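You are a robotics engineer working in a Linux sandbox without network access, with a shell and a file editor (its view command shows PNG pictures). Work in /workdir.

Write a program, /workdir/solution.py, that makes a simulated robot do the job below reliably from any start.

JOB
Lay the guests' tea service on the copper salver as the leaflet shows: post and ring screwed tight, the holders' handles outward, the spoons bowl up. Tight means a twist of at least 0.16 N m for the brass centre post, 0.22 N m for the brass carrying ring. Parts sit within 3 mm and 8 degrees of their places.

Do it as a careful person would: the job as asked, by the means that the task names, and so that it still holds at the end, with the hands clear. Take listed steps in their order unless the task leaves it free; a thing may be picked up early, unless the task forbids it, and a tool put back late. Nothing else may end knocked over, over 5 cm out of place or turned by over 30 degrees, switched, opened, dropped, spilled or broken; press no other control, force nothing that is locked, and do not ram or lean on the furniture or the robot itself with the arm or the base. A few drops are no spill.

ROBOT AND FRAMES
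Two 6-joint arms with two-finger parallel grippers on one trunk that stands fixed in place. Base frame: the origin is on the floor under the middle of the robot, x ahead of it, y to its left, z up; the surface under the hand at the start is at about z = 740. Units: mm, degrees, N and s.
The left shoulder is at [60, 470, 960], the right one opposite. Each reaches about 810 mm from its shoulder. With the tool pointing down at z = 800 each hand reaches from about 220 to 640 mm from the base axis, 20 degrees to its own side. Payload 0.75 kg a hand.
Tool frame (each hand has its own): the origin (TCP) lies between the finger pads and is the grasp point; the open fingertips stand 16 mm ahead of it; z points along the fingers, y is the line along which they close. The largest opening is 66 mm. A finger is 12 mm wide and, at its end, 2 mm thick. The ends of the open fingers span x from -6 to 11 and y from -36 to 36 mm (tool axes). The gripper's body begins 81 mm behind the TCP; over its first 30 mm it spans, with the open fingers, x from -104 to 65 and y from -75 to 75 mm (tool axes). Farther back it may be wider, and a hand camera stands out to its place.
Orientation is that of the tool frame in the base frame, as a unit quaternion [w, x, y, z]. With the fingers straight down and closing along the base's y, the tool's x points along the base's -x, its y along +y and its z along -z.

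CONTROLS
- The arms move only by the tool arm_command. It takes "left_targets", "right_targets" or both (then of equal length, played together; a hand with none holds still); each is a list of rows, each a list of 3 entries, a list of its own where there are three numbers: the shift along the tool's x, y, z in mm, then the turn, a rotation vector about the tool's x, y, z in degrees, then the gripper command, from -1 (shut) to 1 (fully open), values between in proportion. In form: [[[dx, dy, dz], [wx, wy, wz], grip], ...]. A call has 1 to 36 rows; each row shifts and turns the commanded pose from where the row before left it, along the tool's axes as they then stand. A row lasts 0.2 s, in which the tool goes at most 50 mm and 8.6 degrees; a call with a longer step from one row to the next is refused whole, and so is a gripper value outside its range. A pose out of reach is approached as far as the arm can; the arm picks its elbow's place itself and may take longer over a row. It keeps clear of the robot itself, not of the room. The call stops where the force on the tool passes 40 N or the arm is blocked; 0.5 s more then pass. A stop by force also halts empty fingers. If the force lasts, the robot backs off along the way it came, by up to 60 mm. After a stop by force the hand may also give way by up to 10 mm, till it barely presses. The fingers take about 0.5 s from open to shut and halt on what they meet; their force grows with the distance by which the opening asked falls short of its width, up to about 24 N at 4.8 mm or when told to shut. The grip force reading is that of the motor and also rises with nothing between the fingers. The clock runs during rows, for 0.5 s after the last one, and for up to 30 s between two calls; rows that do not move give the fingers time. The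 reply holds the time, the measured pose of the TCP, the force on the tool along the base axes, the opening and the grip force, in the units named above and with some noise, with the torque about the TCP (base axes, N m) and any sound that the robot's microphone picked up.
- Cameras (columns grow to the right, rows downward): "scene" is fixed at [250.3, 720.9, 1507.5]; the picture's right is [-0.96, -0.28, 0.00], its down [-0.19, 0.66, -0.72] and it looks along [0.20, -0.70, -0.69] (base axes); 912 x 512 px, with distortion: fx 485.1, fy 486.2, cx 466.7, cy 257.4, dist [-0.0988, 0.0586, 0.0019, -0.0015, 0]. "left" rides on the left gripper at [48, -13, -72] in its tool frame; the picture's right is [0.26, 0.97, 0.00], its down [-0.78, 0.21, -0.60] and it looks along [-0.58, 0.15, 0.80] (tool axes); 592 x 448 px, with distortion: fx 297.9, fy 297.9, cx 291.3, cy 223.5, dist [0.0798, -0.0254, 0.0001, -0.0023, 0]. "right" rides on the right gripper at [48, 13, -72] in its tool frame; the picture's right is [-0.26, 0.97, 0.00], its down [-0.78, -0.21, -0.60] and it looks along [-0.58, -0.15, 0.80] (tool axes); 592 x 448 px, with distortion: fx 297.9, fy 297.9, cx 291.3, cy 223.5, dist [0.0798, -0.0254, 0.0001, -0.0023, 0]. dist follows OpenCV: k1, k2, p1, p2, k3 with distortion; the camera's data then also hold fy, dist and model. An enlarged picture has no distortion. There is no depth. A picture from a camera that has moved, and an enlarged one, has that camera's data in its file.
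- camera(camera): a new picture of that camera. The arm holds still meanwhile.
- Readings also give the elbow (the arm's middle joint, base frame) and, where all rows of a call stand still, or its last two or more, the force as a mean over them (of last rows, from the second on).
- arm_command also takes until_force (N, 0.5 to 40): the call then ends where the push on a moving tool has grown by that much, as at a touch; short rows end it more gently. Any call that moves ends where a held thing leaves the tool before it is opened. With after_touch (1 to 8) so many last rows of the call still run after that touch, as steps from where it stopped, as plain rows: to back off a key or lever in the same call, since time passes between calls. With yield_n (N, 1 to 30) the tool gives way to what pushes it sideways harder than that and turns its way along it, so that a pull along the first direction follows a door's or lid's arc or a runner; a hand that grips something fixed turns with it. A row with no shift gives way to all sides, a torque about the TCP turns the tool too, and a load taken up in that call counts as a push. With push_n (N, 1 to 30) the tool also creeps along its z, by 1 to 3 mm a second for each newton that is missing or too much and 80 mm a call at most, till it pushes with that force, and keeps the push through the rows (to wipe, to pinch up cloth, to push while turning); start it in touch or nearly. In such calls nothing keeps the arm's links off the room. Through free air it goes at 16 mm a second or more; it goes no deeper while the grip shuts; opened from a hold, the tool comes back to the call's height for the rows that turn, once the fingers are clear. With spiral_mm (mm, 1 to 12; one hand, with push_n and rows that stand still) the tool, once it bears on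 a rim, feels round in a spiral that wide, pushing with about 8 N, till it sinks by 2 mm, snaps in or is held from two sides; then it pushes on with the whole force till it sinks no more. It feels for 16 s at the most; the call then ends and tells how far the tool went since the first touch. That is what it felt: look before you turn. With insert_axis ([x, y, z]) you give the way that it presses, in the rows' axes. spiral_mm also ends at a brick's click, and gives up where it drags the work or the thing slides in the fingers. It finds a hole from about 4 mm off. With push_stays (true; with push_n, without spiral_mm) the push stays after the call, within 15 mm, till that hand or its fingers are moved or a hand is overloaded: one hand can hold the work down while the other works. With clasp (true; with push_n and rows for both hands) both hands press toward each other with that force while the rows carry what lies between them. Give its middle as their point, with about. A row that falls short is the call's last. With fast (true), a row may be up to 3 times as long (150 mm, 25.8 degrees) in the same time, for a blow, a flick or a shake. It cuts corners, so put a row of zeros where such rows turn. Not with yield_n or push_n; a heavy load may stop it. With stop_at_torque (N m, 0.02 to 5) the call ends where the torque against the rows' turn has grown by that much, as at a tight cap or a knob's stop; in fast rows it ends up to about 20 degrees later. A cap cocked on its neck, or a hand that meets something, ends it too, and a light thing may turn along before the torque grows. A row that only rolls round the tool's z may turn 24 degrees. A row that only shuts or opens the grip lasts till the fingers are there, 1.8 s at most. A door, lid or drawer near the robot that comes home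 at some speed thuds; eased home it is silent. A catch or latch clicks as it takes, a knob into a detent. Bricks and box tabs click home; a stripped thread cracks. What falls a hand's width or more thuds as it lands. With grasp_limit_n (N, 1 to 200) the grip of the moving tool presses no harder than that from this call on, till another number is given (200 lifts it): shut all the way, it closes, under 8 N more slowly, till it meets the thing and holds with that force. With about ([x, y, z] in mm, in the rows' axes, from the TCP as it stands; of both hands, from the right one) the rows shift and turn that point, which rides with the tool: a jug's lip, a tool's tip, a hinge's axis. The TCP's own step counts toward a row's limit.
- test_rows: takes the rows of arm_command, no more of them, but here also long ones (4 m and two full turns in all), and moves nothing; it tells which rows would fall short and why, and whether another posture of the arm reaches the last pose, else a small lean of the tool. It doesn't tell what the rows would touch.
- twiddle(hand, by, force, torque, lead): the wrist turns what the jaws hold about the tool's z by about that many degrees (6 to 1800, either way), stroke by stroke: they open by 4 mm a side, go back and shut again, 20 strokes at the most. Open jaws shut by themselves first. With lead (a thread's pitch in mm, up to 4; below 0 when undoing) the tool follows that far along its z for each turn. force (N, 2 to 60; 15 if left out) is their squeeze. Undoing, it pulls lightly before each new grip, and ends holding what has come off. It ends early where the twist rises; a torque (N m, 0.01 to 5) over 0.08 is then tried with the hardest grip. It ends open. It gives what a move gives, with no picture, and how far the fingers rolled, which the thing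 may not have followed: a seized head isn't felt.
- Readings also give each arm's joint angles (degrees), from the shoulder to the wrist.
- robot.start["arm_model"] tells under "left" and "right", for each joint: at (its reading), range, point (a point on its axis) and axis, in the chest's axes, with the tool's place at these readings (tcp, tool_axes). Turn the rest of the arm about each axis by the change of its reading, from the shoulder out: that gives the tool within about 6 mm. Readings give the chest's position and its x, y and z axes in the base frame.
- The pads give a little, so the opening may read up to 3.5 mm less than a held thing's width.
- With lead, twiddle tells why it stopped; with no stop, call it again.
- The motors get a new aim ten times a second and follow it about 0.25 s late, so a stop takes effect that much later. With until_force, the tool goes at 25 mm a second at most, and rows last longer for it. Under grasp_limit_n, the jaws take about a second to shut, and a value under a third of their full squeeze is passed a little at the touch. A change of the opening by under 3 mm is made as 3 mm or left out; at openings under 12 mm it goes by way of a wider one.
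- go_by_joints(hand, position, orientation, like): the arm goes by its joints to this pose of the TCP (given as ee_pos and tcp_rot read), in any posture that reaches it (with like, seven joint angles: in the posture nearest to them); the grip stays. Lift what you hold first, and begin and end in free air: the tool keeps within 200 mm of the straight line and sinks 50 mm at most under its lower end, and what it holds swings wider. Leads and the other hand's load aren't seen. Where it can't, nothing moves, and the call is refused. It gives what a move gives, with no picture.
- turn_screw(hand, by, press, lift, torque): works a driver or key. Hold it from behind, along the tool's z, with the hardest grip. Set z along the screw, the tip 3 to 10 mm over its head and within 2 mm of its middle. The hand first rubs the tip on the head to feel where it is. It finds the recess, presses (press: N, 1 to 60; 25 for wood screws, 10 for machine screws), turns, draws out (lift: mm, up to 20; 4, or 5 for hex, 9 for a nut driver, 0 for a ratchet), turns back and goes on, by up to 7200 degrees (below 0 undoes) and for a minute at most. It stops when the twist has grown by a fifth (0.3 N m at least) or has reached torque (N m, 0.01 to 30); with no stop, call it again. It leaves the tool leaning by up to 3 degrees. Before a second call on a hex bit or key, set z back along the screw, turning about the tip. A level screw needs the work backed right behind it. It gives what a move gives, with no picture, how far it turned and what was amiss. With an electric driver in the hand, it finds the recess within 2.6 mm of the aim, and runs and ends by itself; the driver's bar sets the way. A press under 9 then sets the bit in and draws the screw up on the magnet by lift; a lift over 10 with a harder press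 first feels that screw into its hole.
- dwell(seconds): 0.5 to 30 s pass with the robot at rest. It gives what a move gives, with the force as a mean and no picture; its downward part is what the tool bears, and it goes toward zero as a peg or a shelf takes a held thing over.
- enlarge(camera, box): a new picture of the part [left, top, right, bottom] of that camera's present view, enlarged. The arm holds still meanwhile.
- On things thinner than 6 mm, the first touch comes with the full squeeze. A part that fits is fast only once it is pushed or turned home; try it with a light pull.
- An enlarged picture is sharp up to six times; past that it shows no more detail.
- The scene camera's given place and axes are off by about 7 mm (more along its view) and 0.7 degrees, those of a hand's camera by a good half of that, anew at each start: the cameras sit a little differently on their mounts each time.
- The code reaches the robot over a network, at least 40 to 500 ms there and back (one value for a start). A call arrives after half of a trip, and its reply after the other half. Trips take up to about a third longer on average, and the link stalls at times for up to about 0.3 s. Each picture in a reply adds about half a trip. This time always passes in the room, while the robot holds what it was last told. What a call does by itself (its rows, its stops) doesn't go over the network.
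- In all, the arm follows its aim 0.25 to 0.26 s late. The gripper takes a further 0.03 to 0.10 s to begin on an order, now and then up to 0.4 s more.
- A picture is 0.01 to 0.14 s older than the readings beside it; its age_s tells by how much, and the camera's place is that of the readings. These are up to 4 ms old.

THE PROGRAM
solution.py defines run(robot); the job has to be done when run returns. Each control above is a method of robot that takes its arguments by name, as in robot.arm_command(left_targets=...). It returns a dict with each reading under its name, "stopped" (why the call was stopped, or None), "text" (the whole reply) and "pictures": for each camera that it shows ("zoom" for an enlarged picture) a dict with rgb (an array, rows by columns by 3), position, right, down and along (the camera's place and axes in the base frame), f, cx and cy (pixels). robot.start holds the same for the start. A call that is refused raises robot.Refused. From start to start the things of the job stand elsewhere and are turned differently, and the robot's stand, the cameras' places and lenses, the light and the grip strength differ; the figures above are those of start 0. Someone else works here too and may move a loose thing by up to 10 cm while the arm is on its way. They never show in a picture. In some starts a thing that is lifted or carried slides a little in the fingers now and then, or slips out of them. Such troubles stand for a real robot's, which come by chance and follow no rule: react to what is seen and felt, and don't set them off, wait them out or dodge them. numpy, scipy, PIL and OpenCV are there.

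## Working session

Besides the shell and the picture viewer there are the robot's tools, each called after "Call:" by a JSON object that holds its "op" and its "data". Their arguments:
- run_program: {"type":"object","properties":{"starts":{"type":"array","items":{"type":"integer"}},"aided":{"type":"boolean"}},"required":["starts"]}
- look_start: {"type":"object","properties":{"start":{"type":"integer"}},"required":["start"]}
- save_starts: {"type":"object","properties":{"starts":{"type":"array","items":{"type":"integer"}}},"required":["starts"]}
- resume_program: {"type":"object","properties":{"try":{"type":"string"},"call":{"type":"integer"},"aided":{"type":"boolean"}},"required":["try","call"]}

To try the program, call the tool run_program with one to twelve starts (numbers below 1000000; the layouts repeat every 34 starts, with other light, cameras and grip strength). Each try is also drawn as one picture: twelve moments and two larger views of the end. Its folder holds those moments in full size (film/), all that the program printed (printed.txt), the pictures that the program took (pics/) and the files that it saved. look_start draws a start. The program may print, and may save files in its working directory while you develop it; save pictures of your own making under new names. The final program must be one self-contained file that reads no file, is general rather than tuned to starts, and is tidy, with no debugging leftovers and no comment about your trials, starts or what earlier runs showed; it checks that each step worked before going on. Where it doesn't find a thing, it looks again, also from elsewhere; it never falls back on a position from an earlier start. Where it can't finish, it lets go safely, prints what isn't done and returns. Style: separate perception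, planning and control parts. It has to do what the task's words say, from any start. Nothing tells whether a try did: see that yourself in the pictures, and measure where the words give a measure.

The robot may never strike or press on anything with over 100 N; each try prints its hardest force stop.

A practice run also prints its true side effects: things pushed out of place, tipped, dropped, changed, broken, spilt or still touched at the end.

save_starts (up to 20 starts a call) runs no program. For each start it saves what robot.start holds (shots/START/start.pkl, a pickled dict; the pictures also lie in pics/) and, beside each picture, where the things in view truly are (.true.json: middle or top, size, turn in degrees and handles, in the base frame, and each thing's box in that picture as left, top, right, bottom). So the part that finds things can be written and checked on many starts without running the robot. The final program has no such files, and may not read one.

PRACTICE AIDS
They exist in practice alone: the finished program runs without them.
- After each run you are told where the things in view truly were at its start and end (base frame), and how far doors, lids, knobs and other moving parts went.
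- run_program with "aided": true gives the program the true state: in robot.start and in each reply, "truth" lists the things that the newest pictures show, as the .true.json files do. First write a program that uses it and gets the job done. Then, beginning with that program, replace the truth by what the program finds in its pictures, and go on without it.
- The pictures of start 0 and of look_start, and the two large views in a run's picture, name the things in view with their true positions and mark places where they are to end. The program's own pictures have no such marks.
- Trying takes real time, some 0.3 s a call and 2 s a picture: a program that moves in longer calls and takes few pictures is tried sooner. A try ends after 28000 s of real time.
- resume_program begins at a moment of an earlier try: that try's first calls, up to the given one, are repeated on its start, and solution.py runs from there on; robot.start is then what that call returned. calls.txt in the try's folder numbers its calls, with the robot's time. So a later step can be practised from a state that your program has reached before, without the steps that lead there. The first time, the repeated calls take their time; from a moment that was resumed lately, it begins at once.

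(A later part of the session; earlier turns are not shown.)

```bash
cd /workdir; cat src/e_control.py src/f_job.py
```

```text
# ======================================================================================================================
# Control
# ======================================================================================================================

ROW_TIME, MOST_ROWS = 0.2, 36
ROW_SHIFT, ROW_TURN, ROW_ROLL = 47.0, 8.3 * DEG, 23 * DEG       # the most that is asked of one row
BRISK, STEADY, SLOW = 190.0, 70.0, 22.0     # speeds of the tool in mm/s; a turn counts by the arc at TURN_RADIUS
TURN_RADIUS = 300.0
TCP = np.zeros(3)


class Setback(Exception):
    """A step has not gone as planned."""


def strides(hand, way):
    """How far the tool shifts between each two postures of a way, and how far it or any joint turns."""
    tools = tool_pose(hand, way)
    steps = to_step(inverse(tools[:-1]) @ tools[1:])
    return norm(steps[:, :3]), np.maximum(norm(steps[:, 3:]), np.abs(np.diff(way, axis=0)).max(1))


class Arm:
    """One arm, whose soft joints sag under their load and come to rest anywhere in a band about their aim.

    The aim therefore leads each joint by the edge of that band in its direction of travel. `reading` and `aim` are in
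    the motors' terms, `joints` and `tool` in those of the room.
    """

    SAG = np.array([0, 0.15, 0.118, 0.65, 0.3, 0]) * DEG            # for each N m of load
    PLAY = np.array([0.15, 0.17, 0.33, 0.15, 0.18, 0.17]) * DEG     # half the band without a load
    DRAG = np.array([0, 0.085, 0, 0, 0, 0]) * DEG                   # what each N m of load adds to that
    STIR = 0.025 * DEG          # the least change of a joint that is asked for
    JERK = 0.35 * DEG           # the wrist's joints can't make smaller steps than this

    def __init__(self, robot, hand, calibration):
        self.robot, self.hand, self.calibration = robot, hand, calibration
        self.signs = np.where([True, False, False, True, False, True], -SIDE[hand], 1)
        self.aim, self.command, self.trim, self.opening = None, None, np.eye(4), FULL_OPENING
        self.note(robot.start)

    def note(self, reply):
        """Takes the readings of a reply. The joint angles are coarse, so the tool's pose is used to refine them."""
        self.readings = {key[len(self.hand) + 1:]: value for key, value in reply.items() if key.startswith(self.hand)}
        self.gap, self.stopped = self.readings["finger_gap"], reply["stopped"]
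        coarse = np.array(self.readings["joint angles"])[[0, 1, 3, 4, 5, 6]] * DEG * self.signs
        tool = tool_pose(self.hand, coarse)
        spin = Rotation.from_quat(np.roll(self.readings["tcp_rot"], -1)) * Rotation.from_matrix(tool[:3, :3]).inv()
        weights = 1 / np.r_[np.full(3, 0.12), np.full(3, 0.06 * DEG), np.full(6, 0.03 * DEG)]
        rates = np.vstack([jacobian(self.hand, coarse, tool[:3, 3]), np.eye(6)]) * weights[:, None]
        errors = np.r_[self.readings["ee_pos"] - tool[:3, 3], spin.as_rotvec(), np.zeros(6)] * weights
        self.reading = coarse + np.linalg.lstsq(rates, errors, rcond=None)[0]

    @property
    def joints(self):
        return self.reading + self.calibration.joint_errors(self.hand, self.reading)

    @property
    def tool(self):
        return self.trim @ tool_pose(self.hand, self.joints)

    def lever(self, joints):
        """How far out from the shoulder the tool is in a posture."""
        return norm((tool_pose(self.hand, joints)[:3, 3] - SHOULDER[self.hand])[:2])

    def call(self, control, **arguments):
        try:
            return getattr(self.robot, control)(**arguments)
        except self.robot.Refused as refusal:
            self.aim = None
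            raise Setback(f"the {self.hand} arm refused: {refusal}") from refusal

    def picture(self):
        picture = self.call("enlarge", camera=self.hand, box=[0, 0, 592, 448])["pictures"]["zoom"]
        return View(self.hand, picture, self.reading, self.gap)

    def agree_with(self, view):
        """Takes the view's word for where the tool is, as long as the arm stays near."""
        self.trim = view.tool @ inverse(tool_pose(self.hand, self.joints))

    def anchor(self):
        """Makes the aim known again, by an absolute move to where the arm stands."""
        aim = self.aim_for(self.reading)
        pose = tool_pose(self.hand, aim)
        self.note(self.call("go_by_joints", hand=self.hand, position=pose[:3, 3].tolist(), like=self.readings["joint angles"],
                            orientation=np.roll(Rotation.from_matrix(pose[:3, :3]).as_quat(), 1).tolist()))
        self.aim, self.command = aim, pose

    def send(self, aims):
        """Commands the joint angles, in a row or more each. The robot takes rounded rows, so each makes up for the last."""
        if self.aim is None:
            self.anchor()
        aims = np.vstack([self.aim, aims])
        shifts, turns = strides(self.hand, aims)
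        counts = np.maximum(shifts / ROW_SHIFT, turns / np.where(np.diff(aims, axis=0)[:, :5].any(1), ROW_TURN, ROW_ROLL))
        aims = np.vstack([np.linspace(one, other, int(count) + 2)[1:] for one, other, count in zip(aims, aims[1:], counts)])
        for first in range(0, len(aims), MOST_ROWS):
            part, rows = aims[first:first + MOST_ROWS], []
            for pose in tool_pose(self.hand, part):
                step = to_step(inverse(self.command) @ pose)
                rows.append([step[:3].round(1).tolist(), (step[3:] / DEG).round(2).tolist(),
                             float(2 * self.opening / FULL_OPENING - 1)])
                self.command = self.command @ to_pose(np.r_[rows[-1][0], np.multiply(rows[-1][1], DEG)])
            self.note(self.call("arm_command", **{f"{self.hand}_targets": rows}))
            self.aim = None if self.stopped else part[-1]
            if self.stopped:
                raise Setback(f"the {self.hand} arm was stopped: {self.stopped}")

    def aim_for(self, reading, lead=0.0):
        """The aim at which the joints stand at the reading: in the middle of their bands, or so many half bands on."""
        torques = weight_torques(self.hand, reading)
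        return reading - self.SAG * torques + lead * (self.PLAY + self.DRAG * np.abs(torques))

    def follow(self, way, speed, pressing=False, urge=1.0):
        """Moves along a way of joint angles, easing in and out; `urge` scales the lead of the aims.

        Unless it is pressing on something, the arm ends with its aims in the middle of their bands, where the joints
        don't creep.
        """
        way = np.vstack([self.joints, way])
        shifts, turns = strides(self.hand, way)
        travel = np.r_[0, np.cumsum(np.maximum(shifts, TURN_RADIUS * turns))]
        ramp = 3 if travel[-1] > 4 * speed * ROW_TIME else 1
        count = int(travel[-1] / (speed * ROW_TIME)) + ramp
        pace = np.minimum(np.minimum(np.arange(count), np.arange(count)[::-1]) + 1, ramp)
        way = np.column_stack([np.interp(travel[-1] * np.cumsum(pace) / pace.sum(), travel, joint) for joint in way.T])
        reached, headings, aims = self.reading, np.zeros(6), []
        for goal in way - self.calibration.joint_errors(self.hand, way - self.joints + self.reading):
            moving = np.abs(goal - reached) > self.STIR
            headings, reached = np.where(moving, np.sign(goal - reached), headings), np.where(moving, goal, reached)
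            aims.append(self.aim_for(reached, urge * headings))
        self.send(aims if pressing else aims + [aims[-1], self.aim_for(reached)])

    def way_along(self, tools, point=TCP, stiffness=JERK):
        """Joint angles that take a point of the tool along with the poses.

        A joint of the wrist that would move less than `stiffness` stays, and the arm makes up for it.
        """
        tools = inverse(self.trim) @ tools
        way = np.unwrap(np.vstack([self.joints, joints_for(self.hand, within_reach(self.hand, tools, point)[0])]), axis=0)[1:]
        if not np.isfinite(way).all():
            raise Setback(f"the {self.hand} arm can't reach")
        still = 3 + np.flatnonzero(np.abs(way - self.joints).max(0)[3:] < stiffness)
        way[:, still] = self.joints[still]
        for joints, goal in zip(way, carry(tools, point)):
            for _ in range(2):
                at = carry(tool_pose(self.hand, joints), point)
                joints[:3] += np.linalg.solve(jacobian(self.hand, joints, at)[:3, :3], goal - at)
        return way

    def slide(self, tool, speed=STEADY, point=TCP, stiffness=JERK, pressing=False):
        """Moves straight to a pose of the tool."""
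        count = int(norm(tool[:3, 3] - self.tool[:3, 3]) / 4) + 3
        self.follow(self.way_along(between(self.tool, tool, count)[1:], point, stiffness), speed, pressing)

    def shortfall(self, tool, point, outward_tolerance):
        """The changes of waist, shoulder and elbow that bring a point of the tool to its place, and what each is worth.

        Their worths are the shifts sideways, in height and outward; the elbow stays if its own is within the tolerance.
        """
        change = (self.way_along(tool[None], point, np.inf)[0] - self.joints)[:3]
        waist, shoulder, elbow = jacobian(self.hand, self.joints, carry(self.tool, point))[:3, :3].T
        levers = norm(np.array([waist, shoulder, elbow - shoulder * elbow[2] / shoulder[2]]))
        if abs(change[2]) * levers[2] < outward_tolerance:
            change[1:] = change[1] + change[2] * elbow[2] / shoulder[2], 0
        return change, np.abs(change) * levers

    def settle(self, tool, point=TCP, tolerances=(0.7, 1.2, 0.7)):
        """Brings a point of the tool to its place, to within the tolerances sideways, in height and outward.

        For the last bit the shoulder moves on its own, as it shakes the other joints loose.
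        """
        urge, asked = np.ones(6), np.zeros(6)
        for _ in range(8):
            change, worths = self.shortfall(tool, point, tolerances[2])
            due = worths > tolerances
            if not due.any():
                return
            half_band = self.aim_for(self.reading, 1) - self.aim_for(self.reading)
            urge[:3] += np.clip(0.5 * change * np.sign(asked[:3]) / half_band[:3], -0.2, 0.2)
            asked[:3] = change * ([0, 1, 0] if due[1] and abs(change[2]) < 0.6 * DEG else due)
            self.follow(self.joints + asked, SLOW, urge=urge)

    def dip(self, tool, point, beyond):
        """Lowers a point of the tool onto its place, and `beyond` it, by the shoulder alone, which is the truest way."""
        self.settle(tool, point, (0.35, np.inf, 0.4))
        goal = self.joints
        goal[1] += self.shortfall(tool, point, np.inf)[0][1] + beyond / self.lever(goal)
        self.follow(goal, SLOW, pressing=True)

    def twist(self, posture, angle, force):
        """Rolls the hand on, while the arm keeps a posture and presses down with about that force. Returns the torque."""
        aim = self.aim_for(posture, np.eye(6)[1])
        aim[1] += self.SAG[1] * force * self.lever(posture) / 1000
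        aim[5] = self.aim[5] + angle
        self.send([aim])
        return self.readings["torque"][2]

    def roll(self, angle):
        """Rolls the free hand about its own axis."""
        self.send(self.aim_for(self.reading) + np.outer([0, angle], np.eye(6)[5]))

    def relax(self):
        """Stops pressing on whatever the hand touches."""
        self.send([self.aim_for(self.reading)])

    def set_opening(self, opening):
        self.opening = opening
        self.send([self.aim_for(self.reading) if self.aim is None else self.aim])


# ======================================================================================================================
# The job
# ======================================================================================================================

SEARCH_AREA = np.array([[-200.0, -445.0], [262.0, 485.0]])      # in the mat's frame
SNUG = 0.13                 # N m; a thing that turns freely reads less than this, with the wrist's friction
MOST_STROKES = 24           # twice what a thread takes
PRESS = 2.5                 # how far the aim passes a thing's seat as it is set down
COLUMN_TOP = 935.0          # of the post with the ring on it
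MOST_TRIES = 10             # for each place


def alike(one, other, distance, angle):
    step = to_step(inverse(one) @ other)
    return norm(step[:3]) < distance and norm(step[3:]) < angle


def tight_enough(torques, wanted):
    """Whether the torques read so far make sure of the wanted one: the last three by far, or several as the fingers slip."""
    last = np.sort(torques[-7:])
    return np.mean(torques[-3:]) > wanted + 0.11 or last[0] > SNUG and last[-3:].mean() > wanted + 0.07


def pointing_down(hand, x, y, z):
    return joints_for(hand, shift(x, y, z) @ turn(Y, np.pi))


class Job:
    """One arm works at a time, while the idle one waits aside or is out `watching`.

    `held` is the thing in the working hand and `grasp` the way it is held, or is about to be. `traces` are the spots
    where things were lost that haven't been looked for yet, and `astray` tells that the salver has been lost.
    """

    def __init__(self, robot):
        self.world = World()
        self.arms = {hand: Arm(robot, hand, self.world.calibration) for hand in SIDE}
        self.arm, self.held, self.grasp = self.arms["right"], None, None
        self.traces, self.penalties, self.astray, self.watching = [], {}, False, False

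    @property
    def in_hand(self):
        return inverse(self.grasp.pose)

    @property
    def idle(self):
        return next(arm for arm in self.arms.values() if arm is not self.arm)

    # Moving

    def unseen(self):
        """The height up to which there may be things that haven't been found."""
        missing = [kind for kind in KINDS if len(self.world.of_kind(kind)) + bool(self.held and self.held.kind is kind) < kind.count]
        return max([MAT_Z + kind.height for kind in missing] + [COLUMN_TOP * self.astray])

    def reach(self, tool):
        return joints_for(self.arm.hand, within_reach(self.arm.hand, tool)[0])

    def go(self, joints, arm=None):
        """Takes an arm over everything to the joint angles; unless another is given, the working one with its load."""
        arm, clutter, load = arm or self.arm, Clutter(self.world), np.zeros((0, 3))
        if arm is self.idle:
            clutter.keep_off(self.arm.hand, self.arm.joints, 110)
        elif self.watching:
            self.park(self.idle)
        if arm is self.arm and self.held:
            load = carry(self.in_hand, self.held.kind.skin)
        legs = plan_route(clutter, arm.hand, arm.joints, joints, max(arm.gap, arm.opening), load,
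                          max(CARRY_HEIGHT, self.unseen() + 15))
        if legs is None:
            raise Setback(f"the {arm.hand} arm finds no free way")
        arm.trim, self.watching = np.eye(4), arm is self.idle
        for leg, speed in zip(legs, (BRISK, BRISK, STEADY)):
            if np.ptp(leg, axis=0).max() > 0.3 * DEG:
                arm.follow(leg, speed)
< truncated lines 289-378 >
...self.lose(vanished(self.world, view) if measure(self.world, [view], thing) else [thing])

    def watch(self):
        """The idle hand's views of the held spoon: one if it finds a place to look from, else none."""
        arm, idle = self.arm, self.idle
        if not self.watching:
            clutter = Clutter(self.world, unseen=self.unseen()).keep_off(arm.hand, arm.joints, 160)
            joints = plan_watch(self.world, clutter, idle.hand, idle.joints, arm.tool @ self.in_hand)
            if joints is None:
                return []
            self.go(joints, idle)
        view = idle.picture()
        view.beside = arm.hand, arm.tool, arm.gap
        return [view] if self.world.locate(view) else []

    def measure_held(self, closely):
        """Looks how the thing sits in the hand. A close look at a spoon, which its own camera sees edge on, takes both."""
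        kind = self.held.kind
        views = self.watch() if closely and kind is SPOON and self.arm.gap > 1 else []
        in_hand = fit_held(self.world, [self.look()] + views, kind, self.in_hand) if self.arm.gap > 1 else None
        if in_hand is not None:
            self.grasp = self.grasp.shifted_to(inverse(in_hand))
        elif not max(self.grasp.width - 5, 1) < self.arm.gap < self.grasp.width + 2:
            raise Setback(f"the {kind.name} isn't between the fingers")

    # Handling

    def grip_for(self, plan, near=None):
        """Chooses the grasp for a plan, and returns the tool's pose for it."""
        penalty = self.penalties.get((plan.thing, plan.hand), 0)
        grip = plan_grip(self.world, plan, penalty, near)
        if grip is None:
            raise Setback(f"there is no grip on the {plan.thing.kind.name}")
        plan.grasp = grasps_of(plan.thing.kind)[grip[0]]
        return grip[1]

    def approach(self, plan):
        """Brings the open fingers to just before the plan's thing, looking at it on the way; returns the tool's goal."""
        self.use(plan.hand)
        arm, thing = self.arm, plan.thing
        tool = self.grip_for(plan)
        for _ in range(3):
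            arm.opening = max(plan.grasp.opening, 40)
            self.go(self.reach(tool @ shift(z=-plan.grasp.back)))
            self.sight(thing)
            tool = self.grip_for(plan, tool)
            if alike(arm.tool, tool @ shift(z=-plan.grasp.back), 14, 14 * DEG):
                break
        else:
            raise Setback(f"the hand doesn't come to rest before the {thing.kind.name}")
        self.grasp, arm.opening = plan.grasp, plan.grasp.opening
        arm.slide(tool @ shift(z=8 - self.grasp.back))
        arm.slide(tool @ shift(z=-self.grasp.depth - 4))
        level = self.grasp.pose[2, 3] * UP
        before = carry(thing.pose, level)
        self.sight(thing)
        tool = shift(*carry(thing.pose, level) - before) @ tool
        arm.settle(tool @ shift(z=-self.grasp.depth - 4), tolerances=(1, 4, 1.5))
        return tool

    def close_on(self, thing, tool):
        """Takes hold of the thing with the tool at a pose."""
        arm = self.arm
        arm.slide(tool, SLOW)
        arm.settle(tool)
        arm.set_opening(0)
        miss = inverse(tool) @ arm.tool
        miss[1, 3] = 0
        self.held, self.grasp = thing, self.grasp.shifted_to(self.grasp.pose @ miss)
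        self.world.things.remove(thing)
        self.world.views.clear()
        if not max(self.grasp.width - 5.5, 1) < arm.gap < self.grasp.width + 3:
            self.let_go()
            raise Setback(f"the fingers didn't close on the {thing.kind.name}")

    def bring(self, places):
        """Carries the held thing to hover over the first of the places that it can go in; returns that and the pose."""
        arm, tool = self.arm, None
        for _ in range(6):
            arrived = tool is not None
            self.measure_held(arrived)
            release = plan_release(Clutter(self.world), arm.hand, self.grasp, places(), tool)
            if release is None:
                raise Setback(f"there is no way to put the {self.held.kind.name} down")
            place, pose = release
            tool, foot = pose @ self.grasp.pose, self.in_hand[:3, 3]
            hover = within_reach(arm.hand, shift(z=place.depth + HOVER) @ tool, foot)[0]
            if arrived and alike(arm.tool, hover, 7, 4 * DEG):
                return place, pose
            if alike(arm.tool, hover, 18, 15 * DEG):
                arm.slide(hover, point=foot)
            else:
                self.go(self.reach(hover))
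        raise Setback(f"the {self.held.kind.name} doesn't come to rest over its place")

    def lower(self, place, pose):
        """Lowers the held thing into its place, step by step. Returns by how much it stays too high."""
        arm, foot, tool = self.arm, self.in_hand[:3, 3], pose @ self.grasp.pose

        def height():
            return carry(arm.tool, foot)[2] - pose[2, 3]

        entry = shift(z=max(place.depth - 1, 0)) @ tool
        poised = arm.way_along(entry[None], foot)[0]
        poised[1] -= 8 / arm.lever(poised)
        arm.follow(poised, SLOW)
        goal = max(place.depth - 6, -PRESS)
        arm.dip(entry, foot, max(place.depth - 1, 0) - goal)
        stalls = 0
        while stalls < 2 and (goal > -PRESS or height() > 1.5):
            stalls = stalls + 1 if height() > goal + 3.5 else 0
            goal = max(goal if stalls else height() - 10, -PRESS)
            arm.slide(shift(z=goal) @ tool, SLOW, foot, 2 * DEG, pressing=True)
        return height()

    def put(self, places):
        """Sets the held thing into the first of the places that it can go in, feeling about if it catches on the rim."""
        for nudge in ((0, 0), (0, 0), (1.3, 0), (0, 1.3), (-1.3, 0), (0, -1.3)):
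            place, pose = self.bring(places)
            height = self.lower(place, shift(*nudge) @ pose)
            self.world.calibration.loosen_salver(1.5 * (place.name is not None))
            if height < 3 + THREAD_DEPTH * (place.skew_cost > 0):
                self.held.place = place.name
                return
            self.arm.slide(shift(z=place.depth + HOVER - height) @ self.arm.tool)
        raise Setback(f"the {self.held.kind.name} doesn't go in")

    def screw(self):
        """Screws the held thing home stroke by stroke, pressing down so that the salver doesn't turn along."""
        arm, thing, torques = self.arm, self.held, [0.0] * 7
        for _ in range(MOST_STROKES):
            posture, runout = arm.reading, self.grasp.runout
            end = min(posture[5] + (2 * np.arcsin(3.5 / runout) if runout > 3.5 else np.inf), JOINT_HIGH[5])
            while arm.reading[5] < end - 6 * DEG and arm.gap > self.grasp.width - 4:
                snug = max(torques[-4:]) > SNUG
                torques.append(arm.twist(posture, min(end - arm.reading[5], (5 if snug else 22) * DEG), 9 if snug else 4))
                thing.tight = tight_enough(torques, TIGHT[thing.kind])
                if thing.tight:
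                    return
            self.regrip()
        raise Setback(f"the {thing.kind.name} doesn't get tight")

    def regrip(self):
        """Lets go of a thing on its thread, winds the wrist back and takes hold again."""
        arm, thing = self.arm, self.held
        self.let_go(FULL_OPENING - 10)
        room = arm.reading[5] - JOINT_LOW[5]
        arm.roll(-(room - room % thing.kind.period if thing.kind.period else room))
        self.world.calibration.loosen_salver(1.5)
        self.sight(thing)
        seat = self.world.calibration.salver() @ LAYOUT[thing.kind][0]
        seat = shift(*seat[:3, 3] + UP * np.clip(thing.pose[2, 3] - seat[2, 3], 0, THREAD_DEPTH))
        spins = yaw_of(thing.pose) + (np.array([0, np.pi]) if thing.kind.period else circle(360))
        self.grasp = grasps_of(thing.kind)[grasps_of(thing.kind).runout.argmin()]
        tools = seat @ turn(Z, spins) @ self.grasp.pose
        self.close_on(thing, tools[norm(to_step(inverse(arm.tool) @ tools)[:, 3:]).argmin()])

    def let_go(self, opening=None):
        """Opens the fingers on the held thing, which is then thought to be where it was."""
        arm, thing = self.arm, self.held
        arm.relax()
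        thing.pose, self.held = arm.tool @ self.in_hand, None
        self.world.things.append(thing)
        arm.set_opening(opening or self.grasp.opening)

    def withdraw(self):
        """Draws the open fingers back from a thing."""
        grasp, self.grasp = self.grasp, None
        self.arm.slide(self.arm.tool @ shift(z=-grasp.back))
        self.arm.set_opening(max(grasp.opening, 40))

    def leave(self):
        """Lets go of the held thing, draws back, and looks where it has come to sit."""
        thing = self.held
        self.let_go()
        self.withdraw()
        self.sight(thing)
        thing.place = self.world.place_of(thing)

    def draw_salver(self):
        """Slides the salver a little nearer, if the arms could hardly work over its middle."""
        plan = plan_pull(self.world)
        if plan is None:
            return
        hand, tool, pull = plan
        self.use(hand)
        arm, self.arm.opening = self.arm, PULL_OPENING
        self.go(self.reach(tool @ shift(z=-45)))
        self.look()
        arm.slide(tool, SLOW)
        arm.settle(tool, tolerances=(1.5, 1.5, 1.5))
        start = arm.tool
        try:
            arm.set_opening(0)
            arm.slide(shift(*pull) @ start, SLOW)
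        finally:
            self.world.calibration.push_salver((arm.tool - start)[:3, 3])
            self.world.views.clear()
            arm.relax()
            arm.set_opening(PULL_OPENING)
        arm.slide(arm.tool @ shift(z=-45))
        self.look()

    def candidates(self, kind, name):
        """The thing that sits in a place, if one does, or else those that may be put there: first what is in the way."""
        seated, loose = self.world.at_place(kind, name), [thing for thing in self.world.of_kind(kind) if thing.place is None]
        return [seated] if seated else [thing for thing in loose if on_salver(self.world, thing)] or loose

    def fill(self, kind, name):
        """One move towards having a thing of the kind sit in the place of that name, and tight if it has a thread."""
        def own_place():
            return next(place for place in places_for(self.world, kind) if place.name == name)

        def places():
            first = plan.via or own_place()
            if plan.tipping:
                first.allow_tipping()
            return [first] + stopovers(self.world, thing)

        things, plan = self.candidates(kind, name), None
        for close in (np.inf, CLOSE_COST) * bool(things):
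            plan = plan or plan_transfer(self.world, things, own_place(), self.penalties, close)
        if plan is None:
            self.penalties.clear()
            raise Setback(f"there is no {kind.name} to be had")
        thing, depth = plan.thing, origin_of(self.world, plan.thing).depth
        try:
            self.close_on(thing, self.approach(plan))
            if thing.place is None:
                self.arm.slide(shift(z=depth + HOVER) @ self.arm.tool)
                self.put(places)
            if kind in TIGHT and thing.place is not None and plan.grasp.coaxial:
                self.screw()
            self.leave()
            if plan.via:
                thing.place = None
            elif thing.place is None:
                raise Setback(f"the {kind.name} doesn't sit in its place")
        except Setback:
            self.penalties[thing, plan.hand] = self.penalties.get((thing, plan.hand), 0) + plan.misgivings()
            raise

    def recover(self):
        """Frees the working hand after a setback: what it still holds is set down, and it draws back."""
        arm, thing = self.arm, self.held
        if thing and arm.gap <= 1:
            self.traces.append(carry(arm.tool @ self.in_hand, thing.kind.shape.centre))
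            self.held = None
        elif thing:
            if thing.place is None:
                if self.astray:
                    self.overview()
                self.put(lambda: stopovers(self.world, thing) + last_resorts(self.world, thing, arm.tool @ self.in_hand))
            self.leave()
        if self.grasp:
            self.withdraw()
        if self.astray:
            self.overview()

    def inspect(self):
        """Looks the laid salver over from several sides; what is out of place is then due again."""
        self.world.views.clear()
        centre = carry(inverse(self.world.calibration.mat()), self.world.calibration.salver()[:3, 3])[:2]
        self.scan(centre - 100, centre + 100, 2.2)
        for thing in self.world.things:
            if on_salver(self.world, thing) and measure(self.world, self.world.views, thing):
                thing.place = self.world.place_of(thing, 1.25)

    def due(self):
        """The kinds and the names of the places that are still to be done, in the leaflet's order."""
        sitting = {(thing.kind, thing.place) for thing in self.world.things if thing.tight or thing.kind not in TIGHT}
        return [(kind, place.name) for kind in KINDS for place in places_for(self.world, kind) if (kind, place.name) not in sitting]

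    def lay(self):
        """Works through the leaflet, and starts a step anew where it goes wrong.

        The salver is inspected before the holders are filled, and at the end.
        """
        tries, unchecked = collections.Counter(), None
        while self.due() or unchecked:
            kind, name = (self.due() or [(None, None)])[0]
            tries[kind, name] += 1
            if tries[kind, name] > MOST_TRIES:
                return
            try:
                self.recover()
                if self.traces or kind and not self.candidates(kind, name):
                    self.search()
                if kind is None or kind is GLASS and unchecked is HOLDER:
                    self.inspect()
                    unchecked = None
                elif (kind, name) in self.due():
                    if kind is POST and not any(on_salver(self.world, thing) for thing in self.world.things):
                        self.draw_salver()
                    unchecked = kind
                    self.fill(kind, name)
            except Setback as setback:
                print(f"Setback: {setback}.")

    def finish(self):
        """Leaves the hands empty and clear."""
        for _ in range(3):
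            try:
                self.recover()
                self.park(self.arm)
                return
            except Setback as setback:
                print(f"Setback: {setback}.")


def run(robot):
    job = Job(robot)
    try:
        job.find_salver()
        job.lay()
    except Setback as setback:
        print(f"Giving up: {setback}.")
    job.finish()
    undone = collections.Counter(kind.name for kind, _ in job.due())
    print("Not done: " + ", ".join(f"{count} x {name}" for name, count in undone.items()) if undone else "The service is laid.")
```

```bash
cd /workdir; sed -n 76,172p src/f_job.py
```

```text
            if np.ptp(leg, axis=0).max() > 0.3 * DEG:
                arm.follow(leg, speed)

    def park(self, arm):
        self.go(pointing_down(arm.hand, 300, 600 * SIDE[arm.hand], 1060), arm)
        self.watching = False

    def use(self, hand):
        if self.arm is not self.arms[hand]:
            self.park(self.arm)
            self.arm = self.arms[hand]

    # Looking

    def look(self):
        """A view from where the hand stands, which also tells where the hand and the salver truly are."""
        view = self.arm.picture()
        if not self.world.locate(view, self.held and (self.held.kind, self.in_hand)) and view.salver_due > 100:
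            self.astray = True
            raise Setback("the salver isn't where it was")
        self.arm.agree_with(view)
        return view

    def overview(self):
        """Looks for the salver from high up."""
        x, y = self.world.calibration.salver()[:2, 3] + RANDOM.normal(size=2) * 20
        self.go(pointing_down(self.arm.hand, max(x - 220, 250), y + 60 * SIDE[self.arm.hand] - 30, 1050))
        self.astray = False
        self.look()

    def find_salver(self):
        """Calibrates each hand's camera on its fingers, and its arm on the salver."""
        for hand, lanes in (("left", (170, 280, 60, 220)), ("right", (-60, 30, -150, -10))):
            self.use(hand)
            mounted, views = False, 0
            for i, lane in enumerate(2 * lanes):
                self.go(pointing_down(hand, 260 + 50 * (i // 4), lane, 1010))
                view = self.arm.picture()
                mounted = mounted or self.world.calibration.fit_mount(view)
                if mounted and self.world.locate(view):
                    self.world.views.append(view)
                    views += 1
                if views == 2:
                    break
            else:
                raise Setback("the salver isn't to be seen")
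            self.scan(*SEARCH_AREA, 1.4, [hand])

    def scan(self, low, high, looks, hands=None):
        """Takes views of a region of the mat's frame, till they show each spot about so many times."""
        x, y = grid(*np.linspace(low, high, 32).T)
        for hand in hands or sorted(SIDE, key=lambda hand: hand != self.arm.hand):
            for _ in range(8):
                spots = carry(self.world.calibration.mat(), np.column_stack([x, y, 0 * x]))
                needs = np.clip(looks + 0 * x - sum(coverage(view.hand, view.camera, spots) for view in self.world.views), 0, 1)
                needs *= (spots[:, 1] * SIDE[hand] > 30 * SIDE[hand] - 20) * (spots[:, 0] > 180)
                needs *= np.where(self.world.beyond_mat(spots).max(1) < 30, 1, 0.5)
                if needs.sum() < 0.03 * len(spots):
                    break
                joints, gain = plan_look(Clutter(self.world, unseen=self.unseen()), hand, self.arms[hand].joints, spots, needs,
                                         self.world.views)
                if gain < 0.015 * len(spots):
                    break
                self.use(hand)
                self.arm.opening = FULL_OPENING
                self.go(joints)
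                self.world.views.append(self.look())

    def search(self):
        """Looks for what is missing: about the spots where it was lost, then everywhere, more and more closely."""
        spots = [carry(inverse(self.world.calibration.mat()), trace)[:2] for trace in self.traces]
        stages = [(spot - reach, spot + reach, looks, True) for reach, looks in ((80, 1.4), (150, 2.2)) for spot in spots]
        stages += [(*SEARCH_AREA, looks, bool(spots) or looks > 3) for looks in (1.4, 2.6, 3.8)]
        for low, high, looks, anyhow in stages:
            if self.world.missing():
                self.scan(low, high, looks)
                recognise(self.world, low, high, anyhow)
        self.traces = []

    def lose(self, things):
        """Strikes off things that aren't where they were thought to be."""
        for thing in things:
            self.world.things.remove(thing)
            self.traces.append(thing.middle)
        if things:
            self.world.views.clear()
            raise Setback(f"the {things[0].kind.name} isn't where it was")

    def sight(self, thing):
        """Looks at a thing from where the hand stands, corrects its pose, and checks its neighbours."""
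        view = self.look()
        self.lose(vanished(self.world, view) if measure(self.world, [view], thing) else [thing])

    def watch(self):
        """The idle hand's views of the held spoon: one if it finds a place to look from, else none."""
        arm, idle = self.arm, self.idle
        if not self.watching:
```

```bash
cd /workdir; sed -n 1,300p src/d_planning.py
```

```text
# ======================================================================================================================
# Planning
# ======================================================================================================================

JOINT_LOW = np.array([-130, -95, 24, -110, 9, -166]) * DEG
JOINT_HIGH = np.array([130, 69, 166, 110, 121, 166]) * DEG
JOINT_EASE = np.array([10, 6, 22, 50, 23, 20]) * DEG       # nearer than this to a limit, a posture is less welcome
LONGEST_SPAN, EASY_SPAN = 600.0, 592.0                      # from the shoulder to the wrist
CARRY_HEIGHT = 852.0                                        # over all loose things but the post, wherever they may be
HOVER = 12.0                                                # over the rim that a thing is put into
RELAY_COST = 4.0                                            # of setting a thing down and taking it anew
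CLOSE_COST = 8.0                                            # of a pose that leaves next to no room


def strain(joints):
    """A cost that grows towards the limits of the joints; infinite beyond them."""
    room = np.minimum(joints - JOINT_LOW, JOINT_HIGH - joints)
    return np.where(np.all(room > 0, -1), np.sum(np.maximum(1 - room / JOINT_EASE, 0) ** 2, -1), np.inf)


def within_reach(hand, tools, point=np.zeros(3), span=LONGEST_SPAN):
    """The tool pose(s), leaned about a point of the tool as far as the arm's length demands, and those leans."""
    pivot = carry(tools, point)
    to_wrist, to_shoulder = wrist_of(tools) - pivot, SHOULDER[hand] - pivot
    a, b = norm(to_wrist), norm(to_shoulder)
    lean = np.maximum(np.arccos(np.clip(np.sum(to_wrist * to_shoulder, -1) / (a * b), -1, 1))
                      - np.arccos(np.clip((a * a + b * b - span ** 2) / (2 * a * b), -1, 1)), 0)
    return turned_about(pivot, unit(np.cross(to_wrist, to_shoulder)) * lean[..., None]) @ tools, lean


def between(start, end, count):
    """Poses along the straight way from one pose to another, both included."""
    share = np.linspace(0, 1, count)[:, None]
    poses = start @ to_pose(share * to_step(inverse(start) @ end))
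    poses[:, :3, 3] = start[:3, 3] + share * (end[:3, 3] - start[:3, 3])
    return poses


class Clutter:
    """All that the arm has to keep clear of: a height map grown by several margins, and the column on the salver.

    The column's dish overhangs, so it is kept as a table of distances by radius and height instead. `close` is the
    cost of going very close to things.
    """

    STEP, LOW, SIZE = 2.5, np.array([0.0, -700.0]), np.array([400, 640])
    MARGINS = (0, 2.5, 5, 7.5, 10, 15)

    def __init__(self, world, without=None, unseen=0.0, close=CLOSE_COST):
        self.finger_costs = np.array([np.inf, close, 2, 0.8, 0.3, 0.1, 0])          # by the number of margins that are kept
        self.body_costs = np.array([np.inf, np.inf, close, 3, 1.2, 0.4, 0])
        mat, salver = world.calibration.mat(), world.calibration.salver()
        column = [thing for thing in world.others(without) if thing.place is not None and thing.kind in (POST, DISH, RING)]
        self.axis, free = salver[:3, 3].astype(np.float32), np.ones((64, 220), np.uint8)
        for thing in column:
            free[self.column_cells(carry(thing.pose, thing.kind.fine_skin))] = 0
        self.column = cv2.distanceTransform(free, cv2.DIST_L2, 5)
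        cells = np.column_stack(grid(*(low + self.STEP * np.arange(size) for low, size in zip(self.LOW, self.SIZE)), [0]))
        tops = np.maximum(self.surroundings(world, cells), unseen)
        points = np.vstack([carry(salver, SALVER_SKIN), carry(mat, MAT_SKIN)] + [
            carry(thing.pose, thing.kind.skin) for thing in world.others(without) if thing not in column])
        np.maximum.at(tops, self.cells(points), points[:, 2])
        tops, ground = (layer.reshape(self.SIZE).astype(np.float32) for layer in (tops, world.level(cells)))
        self.maps = []
        for margin in self.MARGINS:
            disc = cv2.getStructuringElement(cv2.MORPH_ELLIPSE, (2 * int(margin / self.STEP) + 1,) * 2)
            self.maps.append(np.maximum(cv2.dilate(tops, disc) + margin, cv2.dilate(ground, disc) + 0.4 * margin - 1.2).ravel())

    @staticmethod
    def surroundings(world, cells):
        """The heights of the robot's own stand, of the leaflet, and of what else may stand behind the mat."""
        back = inverse(world.calibration.mat())
        x, y, _ = carry(back, cells).T
        beside = [points[:, 1].min() - 12 for points in (carry(back @ thing.pose, thing.kind.hull) for thing in world.things)
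                  if points[:, 0].max() > LEAFLET_FOOT and points[:, 1].min() > 100]
        leaflet = (x > LEAFLET_FOOT) & (y > LEAFLET_SPAN[0]) & (y < min(beside + [LEAFLET_SPAN[1]]))
        return np.max([np.where(leaflet, np.minimum(TABLE_Z + 2.5 * (x - LEAFLET_FOOT), 1020), 0),
                       np.where((x > LEAFLET_FOOT - 15) & (y <= LEAFLET_SPAN[0] - 100), TABLE_Z + 50, 0),
                       np.where(cells[:, 0] < 178, 838, 0)]
                      + [np.where(norm(cells[:, :2] - shoulder[:2]) < 95, 1030, 0) for shoulder in SHOULDER.values()], 0)

    def keep_off(self, hand, joints, distance):
        """Adds an arm, with all that lies under it and so far about it."""
        frames, taken = joint_frames(hand, joints), np.zeros(self.SIZE, np.uint8)
        corners = np.array([(frames[i][1::-1, 3] - self.LOW[::-1]) / self.STEP for i in (2, 3, 6)], np.int32)
        cv2.polylines(taken, [corners], False, 1, int(2 * distance / self.STEP))
        self.maps = [np.where(taken.ravel(), np.float32(np.inf), heights) for heights in self.maps]
        return self

    def cells(self, points):
        i, j = (np.clip((points[..., axis] - np.float32(self.LOW[axis])) * np.float32(1 / self.STEP) + np.float32(0.5),
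                        0, int(self.SIZE[axis]) - 1).astype(np.int32) for axis in (X, Y))
        return i * int(self.SIZE[1]) + j

    def column_cells(self, points):
        x, y, z = (points[..., axis] - self.axis[axis] for axis in (X, Y, Z))
        return np.minimum(np.sqrt(x * x + y * y) + 0.5, 63).astype(np.int32), np.clip(z + 0.5, 0, 219).astype(np.int32)

    def margins_kept(self, points, sag=0.0):
        """For each set of points, how many of the margins all of them keep."""
        cells, heights = self.cells(points), points[..., 2] - np.float32(sag)
        kept, live = np.full(len(points), len(self.maps)), np.arange(len(points))
        for heightmap in self.maps[::-1]:
            live = live[np.any(heights[live] < heightmap[cells[live]], 1)]
            kept[live] -= 1
        gap = self.column[self.column_cells(points[kept > 0])].min(1, initial=99)
        kept[kept > 0] = np.minimum(kept[kept > 0], np.searchsorted(self.MARGINS, gap - 1))
        return kept

    def room(self, hand, joints, openings, load=np.zeros((0, 3)), stride=1):
        """The margins that the fingers and their load keep, and those that the rest of the arm keeps."""
        frames = joint_frames(hand, joints)
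        tools = frames[-1].astype(np.float32)
        finger, kept = FINGER_SKIN[::stride].astype(np.float32), []
        for side in (1, -1):
            moved = tools @ shift(y=side * np.broadcast_to(openings, len(tools)) / 2).astype(np.float32)
            kept.append(self.margins_kept(carry(moved, finger * np.float32([1, side, 1]))))
        kept.append(self.margins_kept(carry(tools, load.astype(np.float32))))
        body = np.concatenate([carry(tools, BODY_SKIN[hand][::stride].astype(np.float32)),
                               carry(frames[3].astype(np.float32), FOREARM_SKIN[::stride].astype(np.float32))], 1)
        return np.min(kept, 0), self.margins_kept(body, 3.0)

    def cost(self, hand, joints, openings):
        costs = np.zeros(len(joints))
        for stride in (13, 1):
            live = np.isfinite(costs)
            fingers, body = self.room(hand, joints[live], openings[live], stride=stride)
            costs[live] = self.finger_costs[fingers] + self.body_costs[body]
        return costs


class Grasp:
    """One or many ways to hold a thing: the tool's pose in the thing's frame, and what goes with it.

    The fingers come from `back` behind it with that `opening`, pass the thing's side for the last `depth` of the way,
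    and close to the `width`.
    """

    def __init__(self, *fields):
        self.fields = [np.asarray(field) for field in fields]
        self.pose, self.width, self.opening, self.back, self.depth, self.cost = self.fields

    def __getitem__(self, index):
        return Grasp(*(field[index] for field in self.fields))

    def shifted_to(self, pose):
        return Grasp(pose, *self.fields[1:])

    @property
    def runout(self):
        """How far the thing is from turning true when the wrist rolls; infinite for a hoop that is held edge to edge."""
        point, along = self.pose[..., :3, 3], self.pose[..., :3, 2]
        return np.where(self.width < 30, norm(point[..., :2] + 4 * along[..., :2]) + 60 * (np.pi - tilt_of(self.pose)), np.inf)

    @property
    def coaxial(self):
        return self.runout < 2


def touches(kind, pose, opening, margin):
    """Whether the gripper at a pose in the thing's frame comes within the margin of the thing."""
    points = carry(inverse(pose), kind.skin).astype(np.float32)
    near = on_finger(points[(np.abs(points[:, 0]) < 32) & (points[:, 2] < FINGERTIP + 3)], opening)
    return (FINGER.contains(near[near[:, 1] > -3], margin).any()
            or any(body.contains(points[points[:, 2] < -62], 6).any() for body in GRIPPER_BODY.values()))


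@functools.cache
def grasps_of(kind):
    """The grasps in which only the pads touch a thing of the kind; for a round one, those with one heading."""
    pitches = np.r_[np.arange(-60, 61, 5), 68, 76, np.arange(90, 271, 18), -76, -68] * DEG
    rows = []
    for site in kind.sites:
        opening = site.opening
        nearby = kind.fine_skin[norm(kind.fine_skin - site.point) < opening / 2 + 35]
        for heading, pitch in itertools.product(site.headings, pitches):
            poses = (shift(*site.point) @ turn(Z, heading - np.pi / 2) @ shift(np.arange(-6, 7, 2) if site.slack else [0])
                     @ turn(Y, np.pi + pitch) @ shift(-site.aside, 0, site.depth - FINGERTIP))
            (width, middle), pose = min(((pinch(carry(inverse(pose), nearby), opening), pose) for pose in poses),
                                        key=lambda option: option[0][0])
            pose = pose @ shift(y=middle * (site.slack > 0))
            if width < site.width + site.slack + 0.5 and not any(touches(kind, pose @ shift(z=-gap), opening, 1.5) for gap in (0, 25)):
                back = max(40, FINGERTIP + 15 - carry(inverse(pose), kind.hull)[:, 2].min())
                rows.append((pose, max(width, site.width), opening, back, site.depth + 8, site.hold + site.swivel * abs(wrap(pitch))))
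    return Grasp(*zip(*rows))


def handling_costs(clutter, hand, poses, grasps, depth):
    """The cost of taking a thing from each of the poses, or of leaving it there, with each of the grasps.

    `depth` is how far the thing has to move straight up or down there.
    """
    tools = poses[:, None] @ grasps.pose
    costs = np.where(tools[..., 2, 2] < -0.15, 0.3 * (1 + tools[..., 2, 2]) + 2 * np.abs(tools[..., 2, 1]), np.inf)
    live = np.nonzero(np.isfinite(costs))
    costs[live] += strain(joints_for(hand, within_reach(hand, tools[live])[0]))
    for share_back, rise, most_lean in ((0, 0, 2), (0, depth, 3), (0, depth + HOVER, 5), (0.5, 0, 4), (1, 0, 8)):
        live = np.nonzero(np.isfinite(costs))
        for part in np.array_split(np.arange(len(live[0])), len(live[0]) // 500 + 1):
            index = live[0][part], live[1][part]
            station, lean = within_reach(hand, shift(z=rise) @ tools[index] @ shift(z=-share_back * grasps.back[index[1]]))
            joints = joints_for(hand, station)
            cost = np.where(lean < most_lean * DEG, 0.2 * strain(joints) + lean / (most_lean * DEG), np.inf)
            fine = np.isfinite(cost)
            if (rise != depth or not rise) and fine.any():
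                cost[fine] += (0.4 if share_back or rise else 1) * clutter.cost(hand, joints[fine], grasps.opening[index[1]][fine])
            costs[index] += cost
    return costs


class Place:
    """Where a thing may be put: its pose, the turns about its axis that will do, with their costs, and its depth.

    A thing with a `foot` of some radius may be let go slightly tipped, and then settles by itself. On a thread,
    `skew_cost` is that of a grasp that won't do for screwing.
    """

    def __init__(self, pose, depth=0.0, spins=(0.0,), spin_costs=0.0, name=None, skew_cost=0.0, foot=0.0):
        self.pose, self.depth, self.name, self.skew_cost, self.foot = pose, depth, name, skew_cost, foot
        self.poses, self.pose_costs = pose @ turn(Z, spins), np.broadcast_to(spin_costs, len(spins))

    def allow_tipping(self):
        tips = shift(z=self.foot * np.sin(TIP)) @ turn(Z, circle(6)) @ turn(X, TIP) @ turn(Z, -circle(6))
        self.poses = np.vstack([self.poses, *(self.pose @ tips[:, None] @ inverse(self.pose) @ self.poses)])
        self.pose_costs, self.foot = np.concatenate([self.pose_costs] + 6 * [self.pose_costs + 1.0]), 0.0

    def costs(self, clutter, hand, grasps):
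        costs = handling_costs(clutter, hand, self.poses, grasps, self.depth) + self.pose_costs[:, None]
        return costs + np.where(grasps.coaxial, 0, self.skew_cost)


TIP = 5 * DEG
FEET = {HOLDER: 20.0, GLASS: 17.5, LID: 29.0}
ANY_SPIN = circle(24)
DEPTHS = {POST: 10.0, DISH: 44.0, RING: 10.0, HOLDER: 7.0, GLASS: 22.0, LID: 6.0, SPOON: 40.0}


def places_for(world, kind):
    """The places of a kind on the salver, from the hardest to reach to the easiest.

    A thing that goes into another one is aimed halfway between its true place and the other's mouth.
    """
    poses, below = world.calibration.salver() @ LAYOUT[kind], {GLASS: HOLDER, LID: GLASS}.get(kind)
    for thing in world.of_kind(below):
        if thing.place is not None:
            poses[thing.place, :2, 3] = (poses[thing.place, :2, 3] + carry(thing.pose, below.height * UP)[:2]) / 2
    spins = np.zeros(1) if kind is HOLDER else circle(24 if kind.period else 48)
    spin_costs = 0.8 * np.abs(wrap(spins - SPOON_SPIN, np.pi)) * (kind is SPOON)
    places = [Place(pose, DEPTHS[kind], spins, spin_costs, name, 2.5 * (kind in TIGHT), FEET.get(kind, 0.0))
              for name, pose in enumerate(poses)]
    shoulders = [SHOULDER["right"]] if kind is SPOON else SHOULDER.values()
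    return sorted(places, key=lambda place: -min(norm(place.pose[:2, 3] - shoulder[:2]) for shoulder in shoulders))


def on_salver(world, thing):
    return norm(thing.middle[:2] - world.calibration.salver()[:2, 3]) < SALVER_RADIUS


def origin_of(world, thing):
    """The place that a thing is to be taken from. An upright spoon turns a little to suit the fingers."""
    kind, upright = thing.kind, tilt_of(thing.pose) < 20 * DEG
    if kind is SPOON and upright:
        spins = np.arange(-75, 91, 15) * DEG
        return Place(thing.pose, DEPTHS[kind], spins, 1.5 * spins ** 2)
    return Place(thing.pose, DEPTHS[kind] * on_salver(world, thing), (0.0,) if kind.period else ANY_SPIN,
                 skew_cost=0 if thing.place is None else np.inf)


def free_spots(world, thing, radius):
    """Spots on the mat with so much room about them, apart from the thing; those first that both hands reach."""
    mat, salver = world.calibration.mat(), world.calibration.salver()
    others = np.vstack([carry(other.pose, other.kind.hull) for other in world.others(thing)] + [carry(mat, MAT_SKIN)])
    spots = carry(mat, np.column_stack(grid(*(np.arange(low + radius + 4, high - radius - 4, 12)
                                              for low, high in MAT_EXTENT.T), [0])))
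    free = np.minimum(cKDTree(others[:, :2]).query(spots[:, :2])[0], norm(spots[:, :2] - salver[:2, 3]) - SALVER_RADIUS)
    farthest = np.max([norm(spots[:, :2] - shoulder[:2]) for shoulder in SHOULDER.values()], 0)
    order = np.argsort(farthest - 3 * np.minimum(free - radius, 45))
    chosen = []
    for spot in spots[order[free[order] > radius + 10]]:
        if len(chosen) < 12 and all(norm(spot - other) > 50 for other in chosen):
            chosen.append(spot)
    return np.reshape(chosen, (-1, 3))


def stopovers(world, thing, lean=0):
    """Free places where the thing may be set down with that lean, to be taken anew."""
    kind = thing.kind
    if lean:
        spots = free_spots(world, thing, kind.shape.radius)[:4]
        return [Place(pose, 0.0, (0.0,) if kind.period else ANY_SPIN)
                for pose in stood(kind, rest_turns(kind, lean)[::5], spots, spots[:, 2]).reshape(-1, 4, 4)]
    if kind is SPOON:
        return [Place(pose, DEPTHS[kind], ANY_SPIN) for pose in world.empty_sockets()]
    return [Place(shift(*spot), 0.0, circle(12) if kind.period else ANY_SPIN)
            for spot in free_spots(world, thing, norm(kind.hull[:, :2]).max())]


def last_resorts(world, thing, pose):
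```

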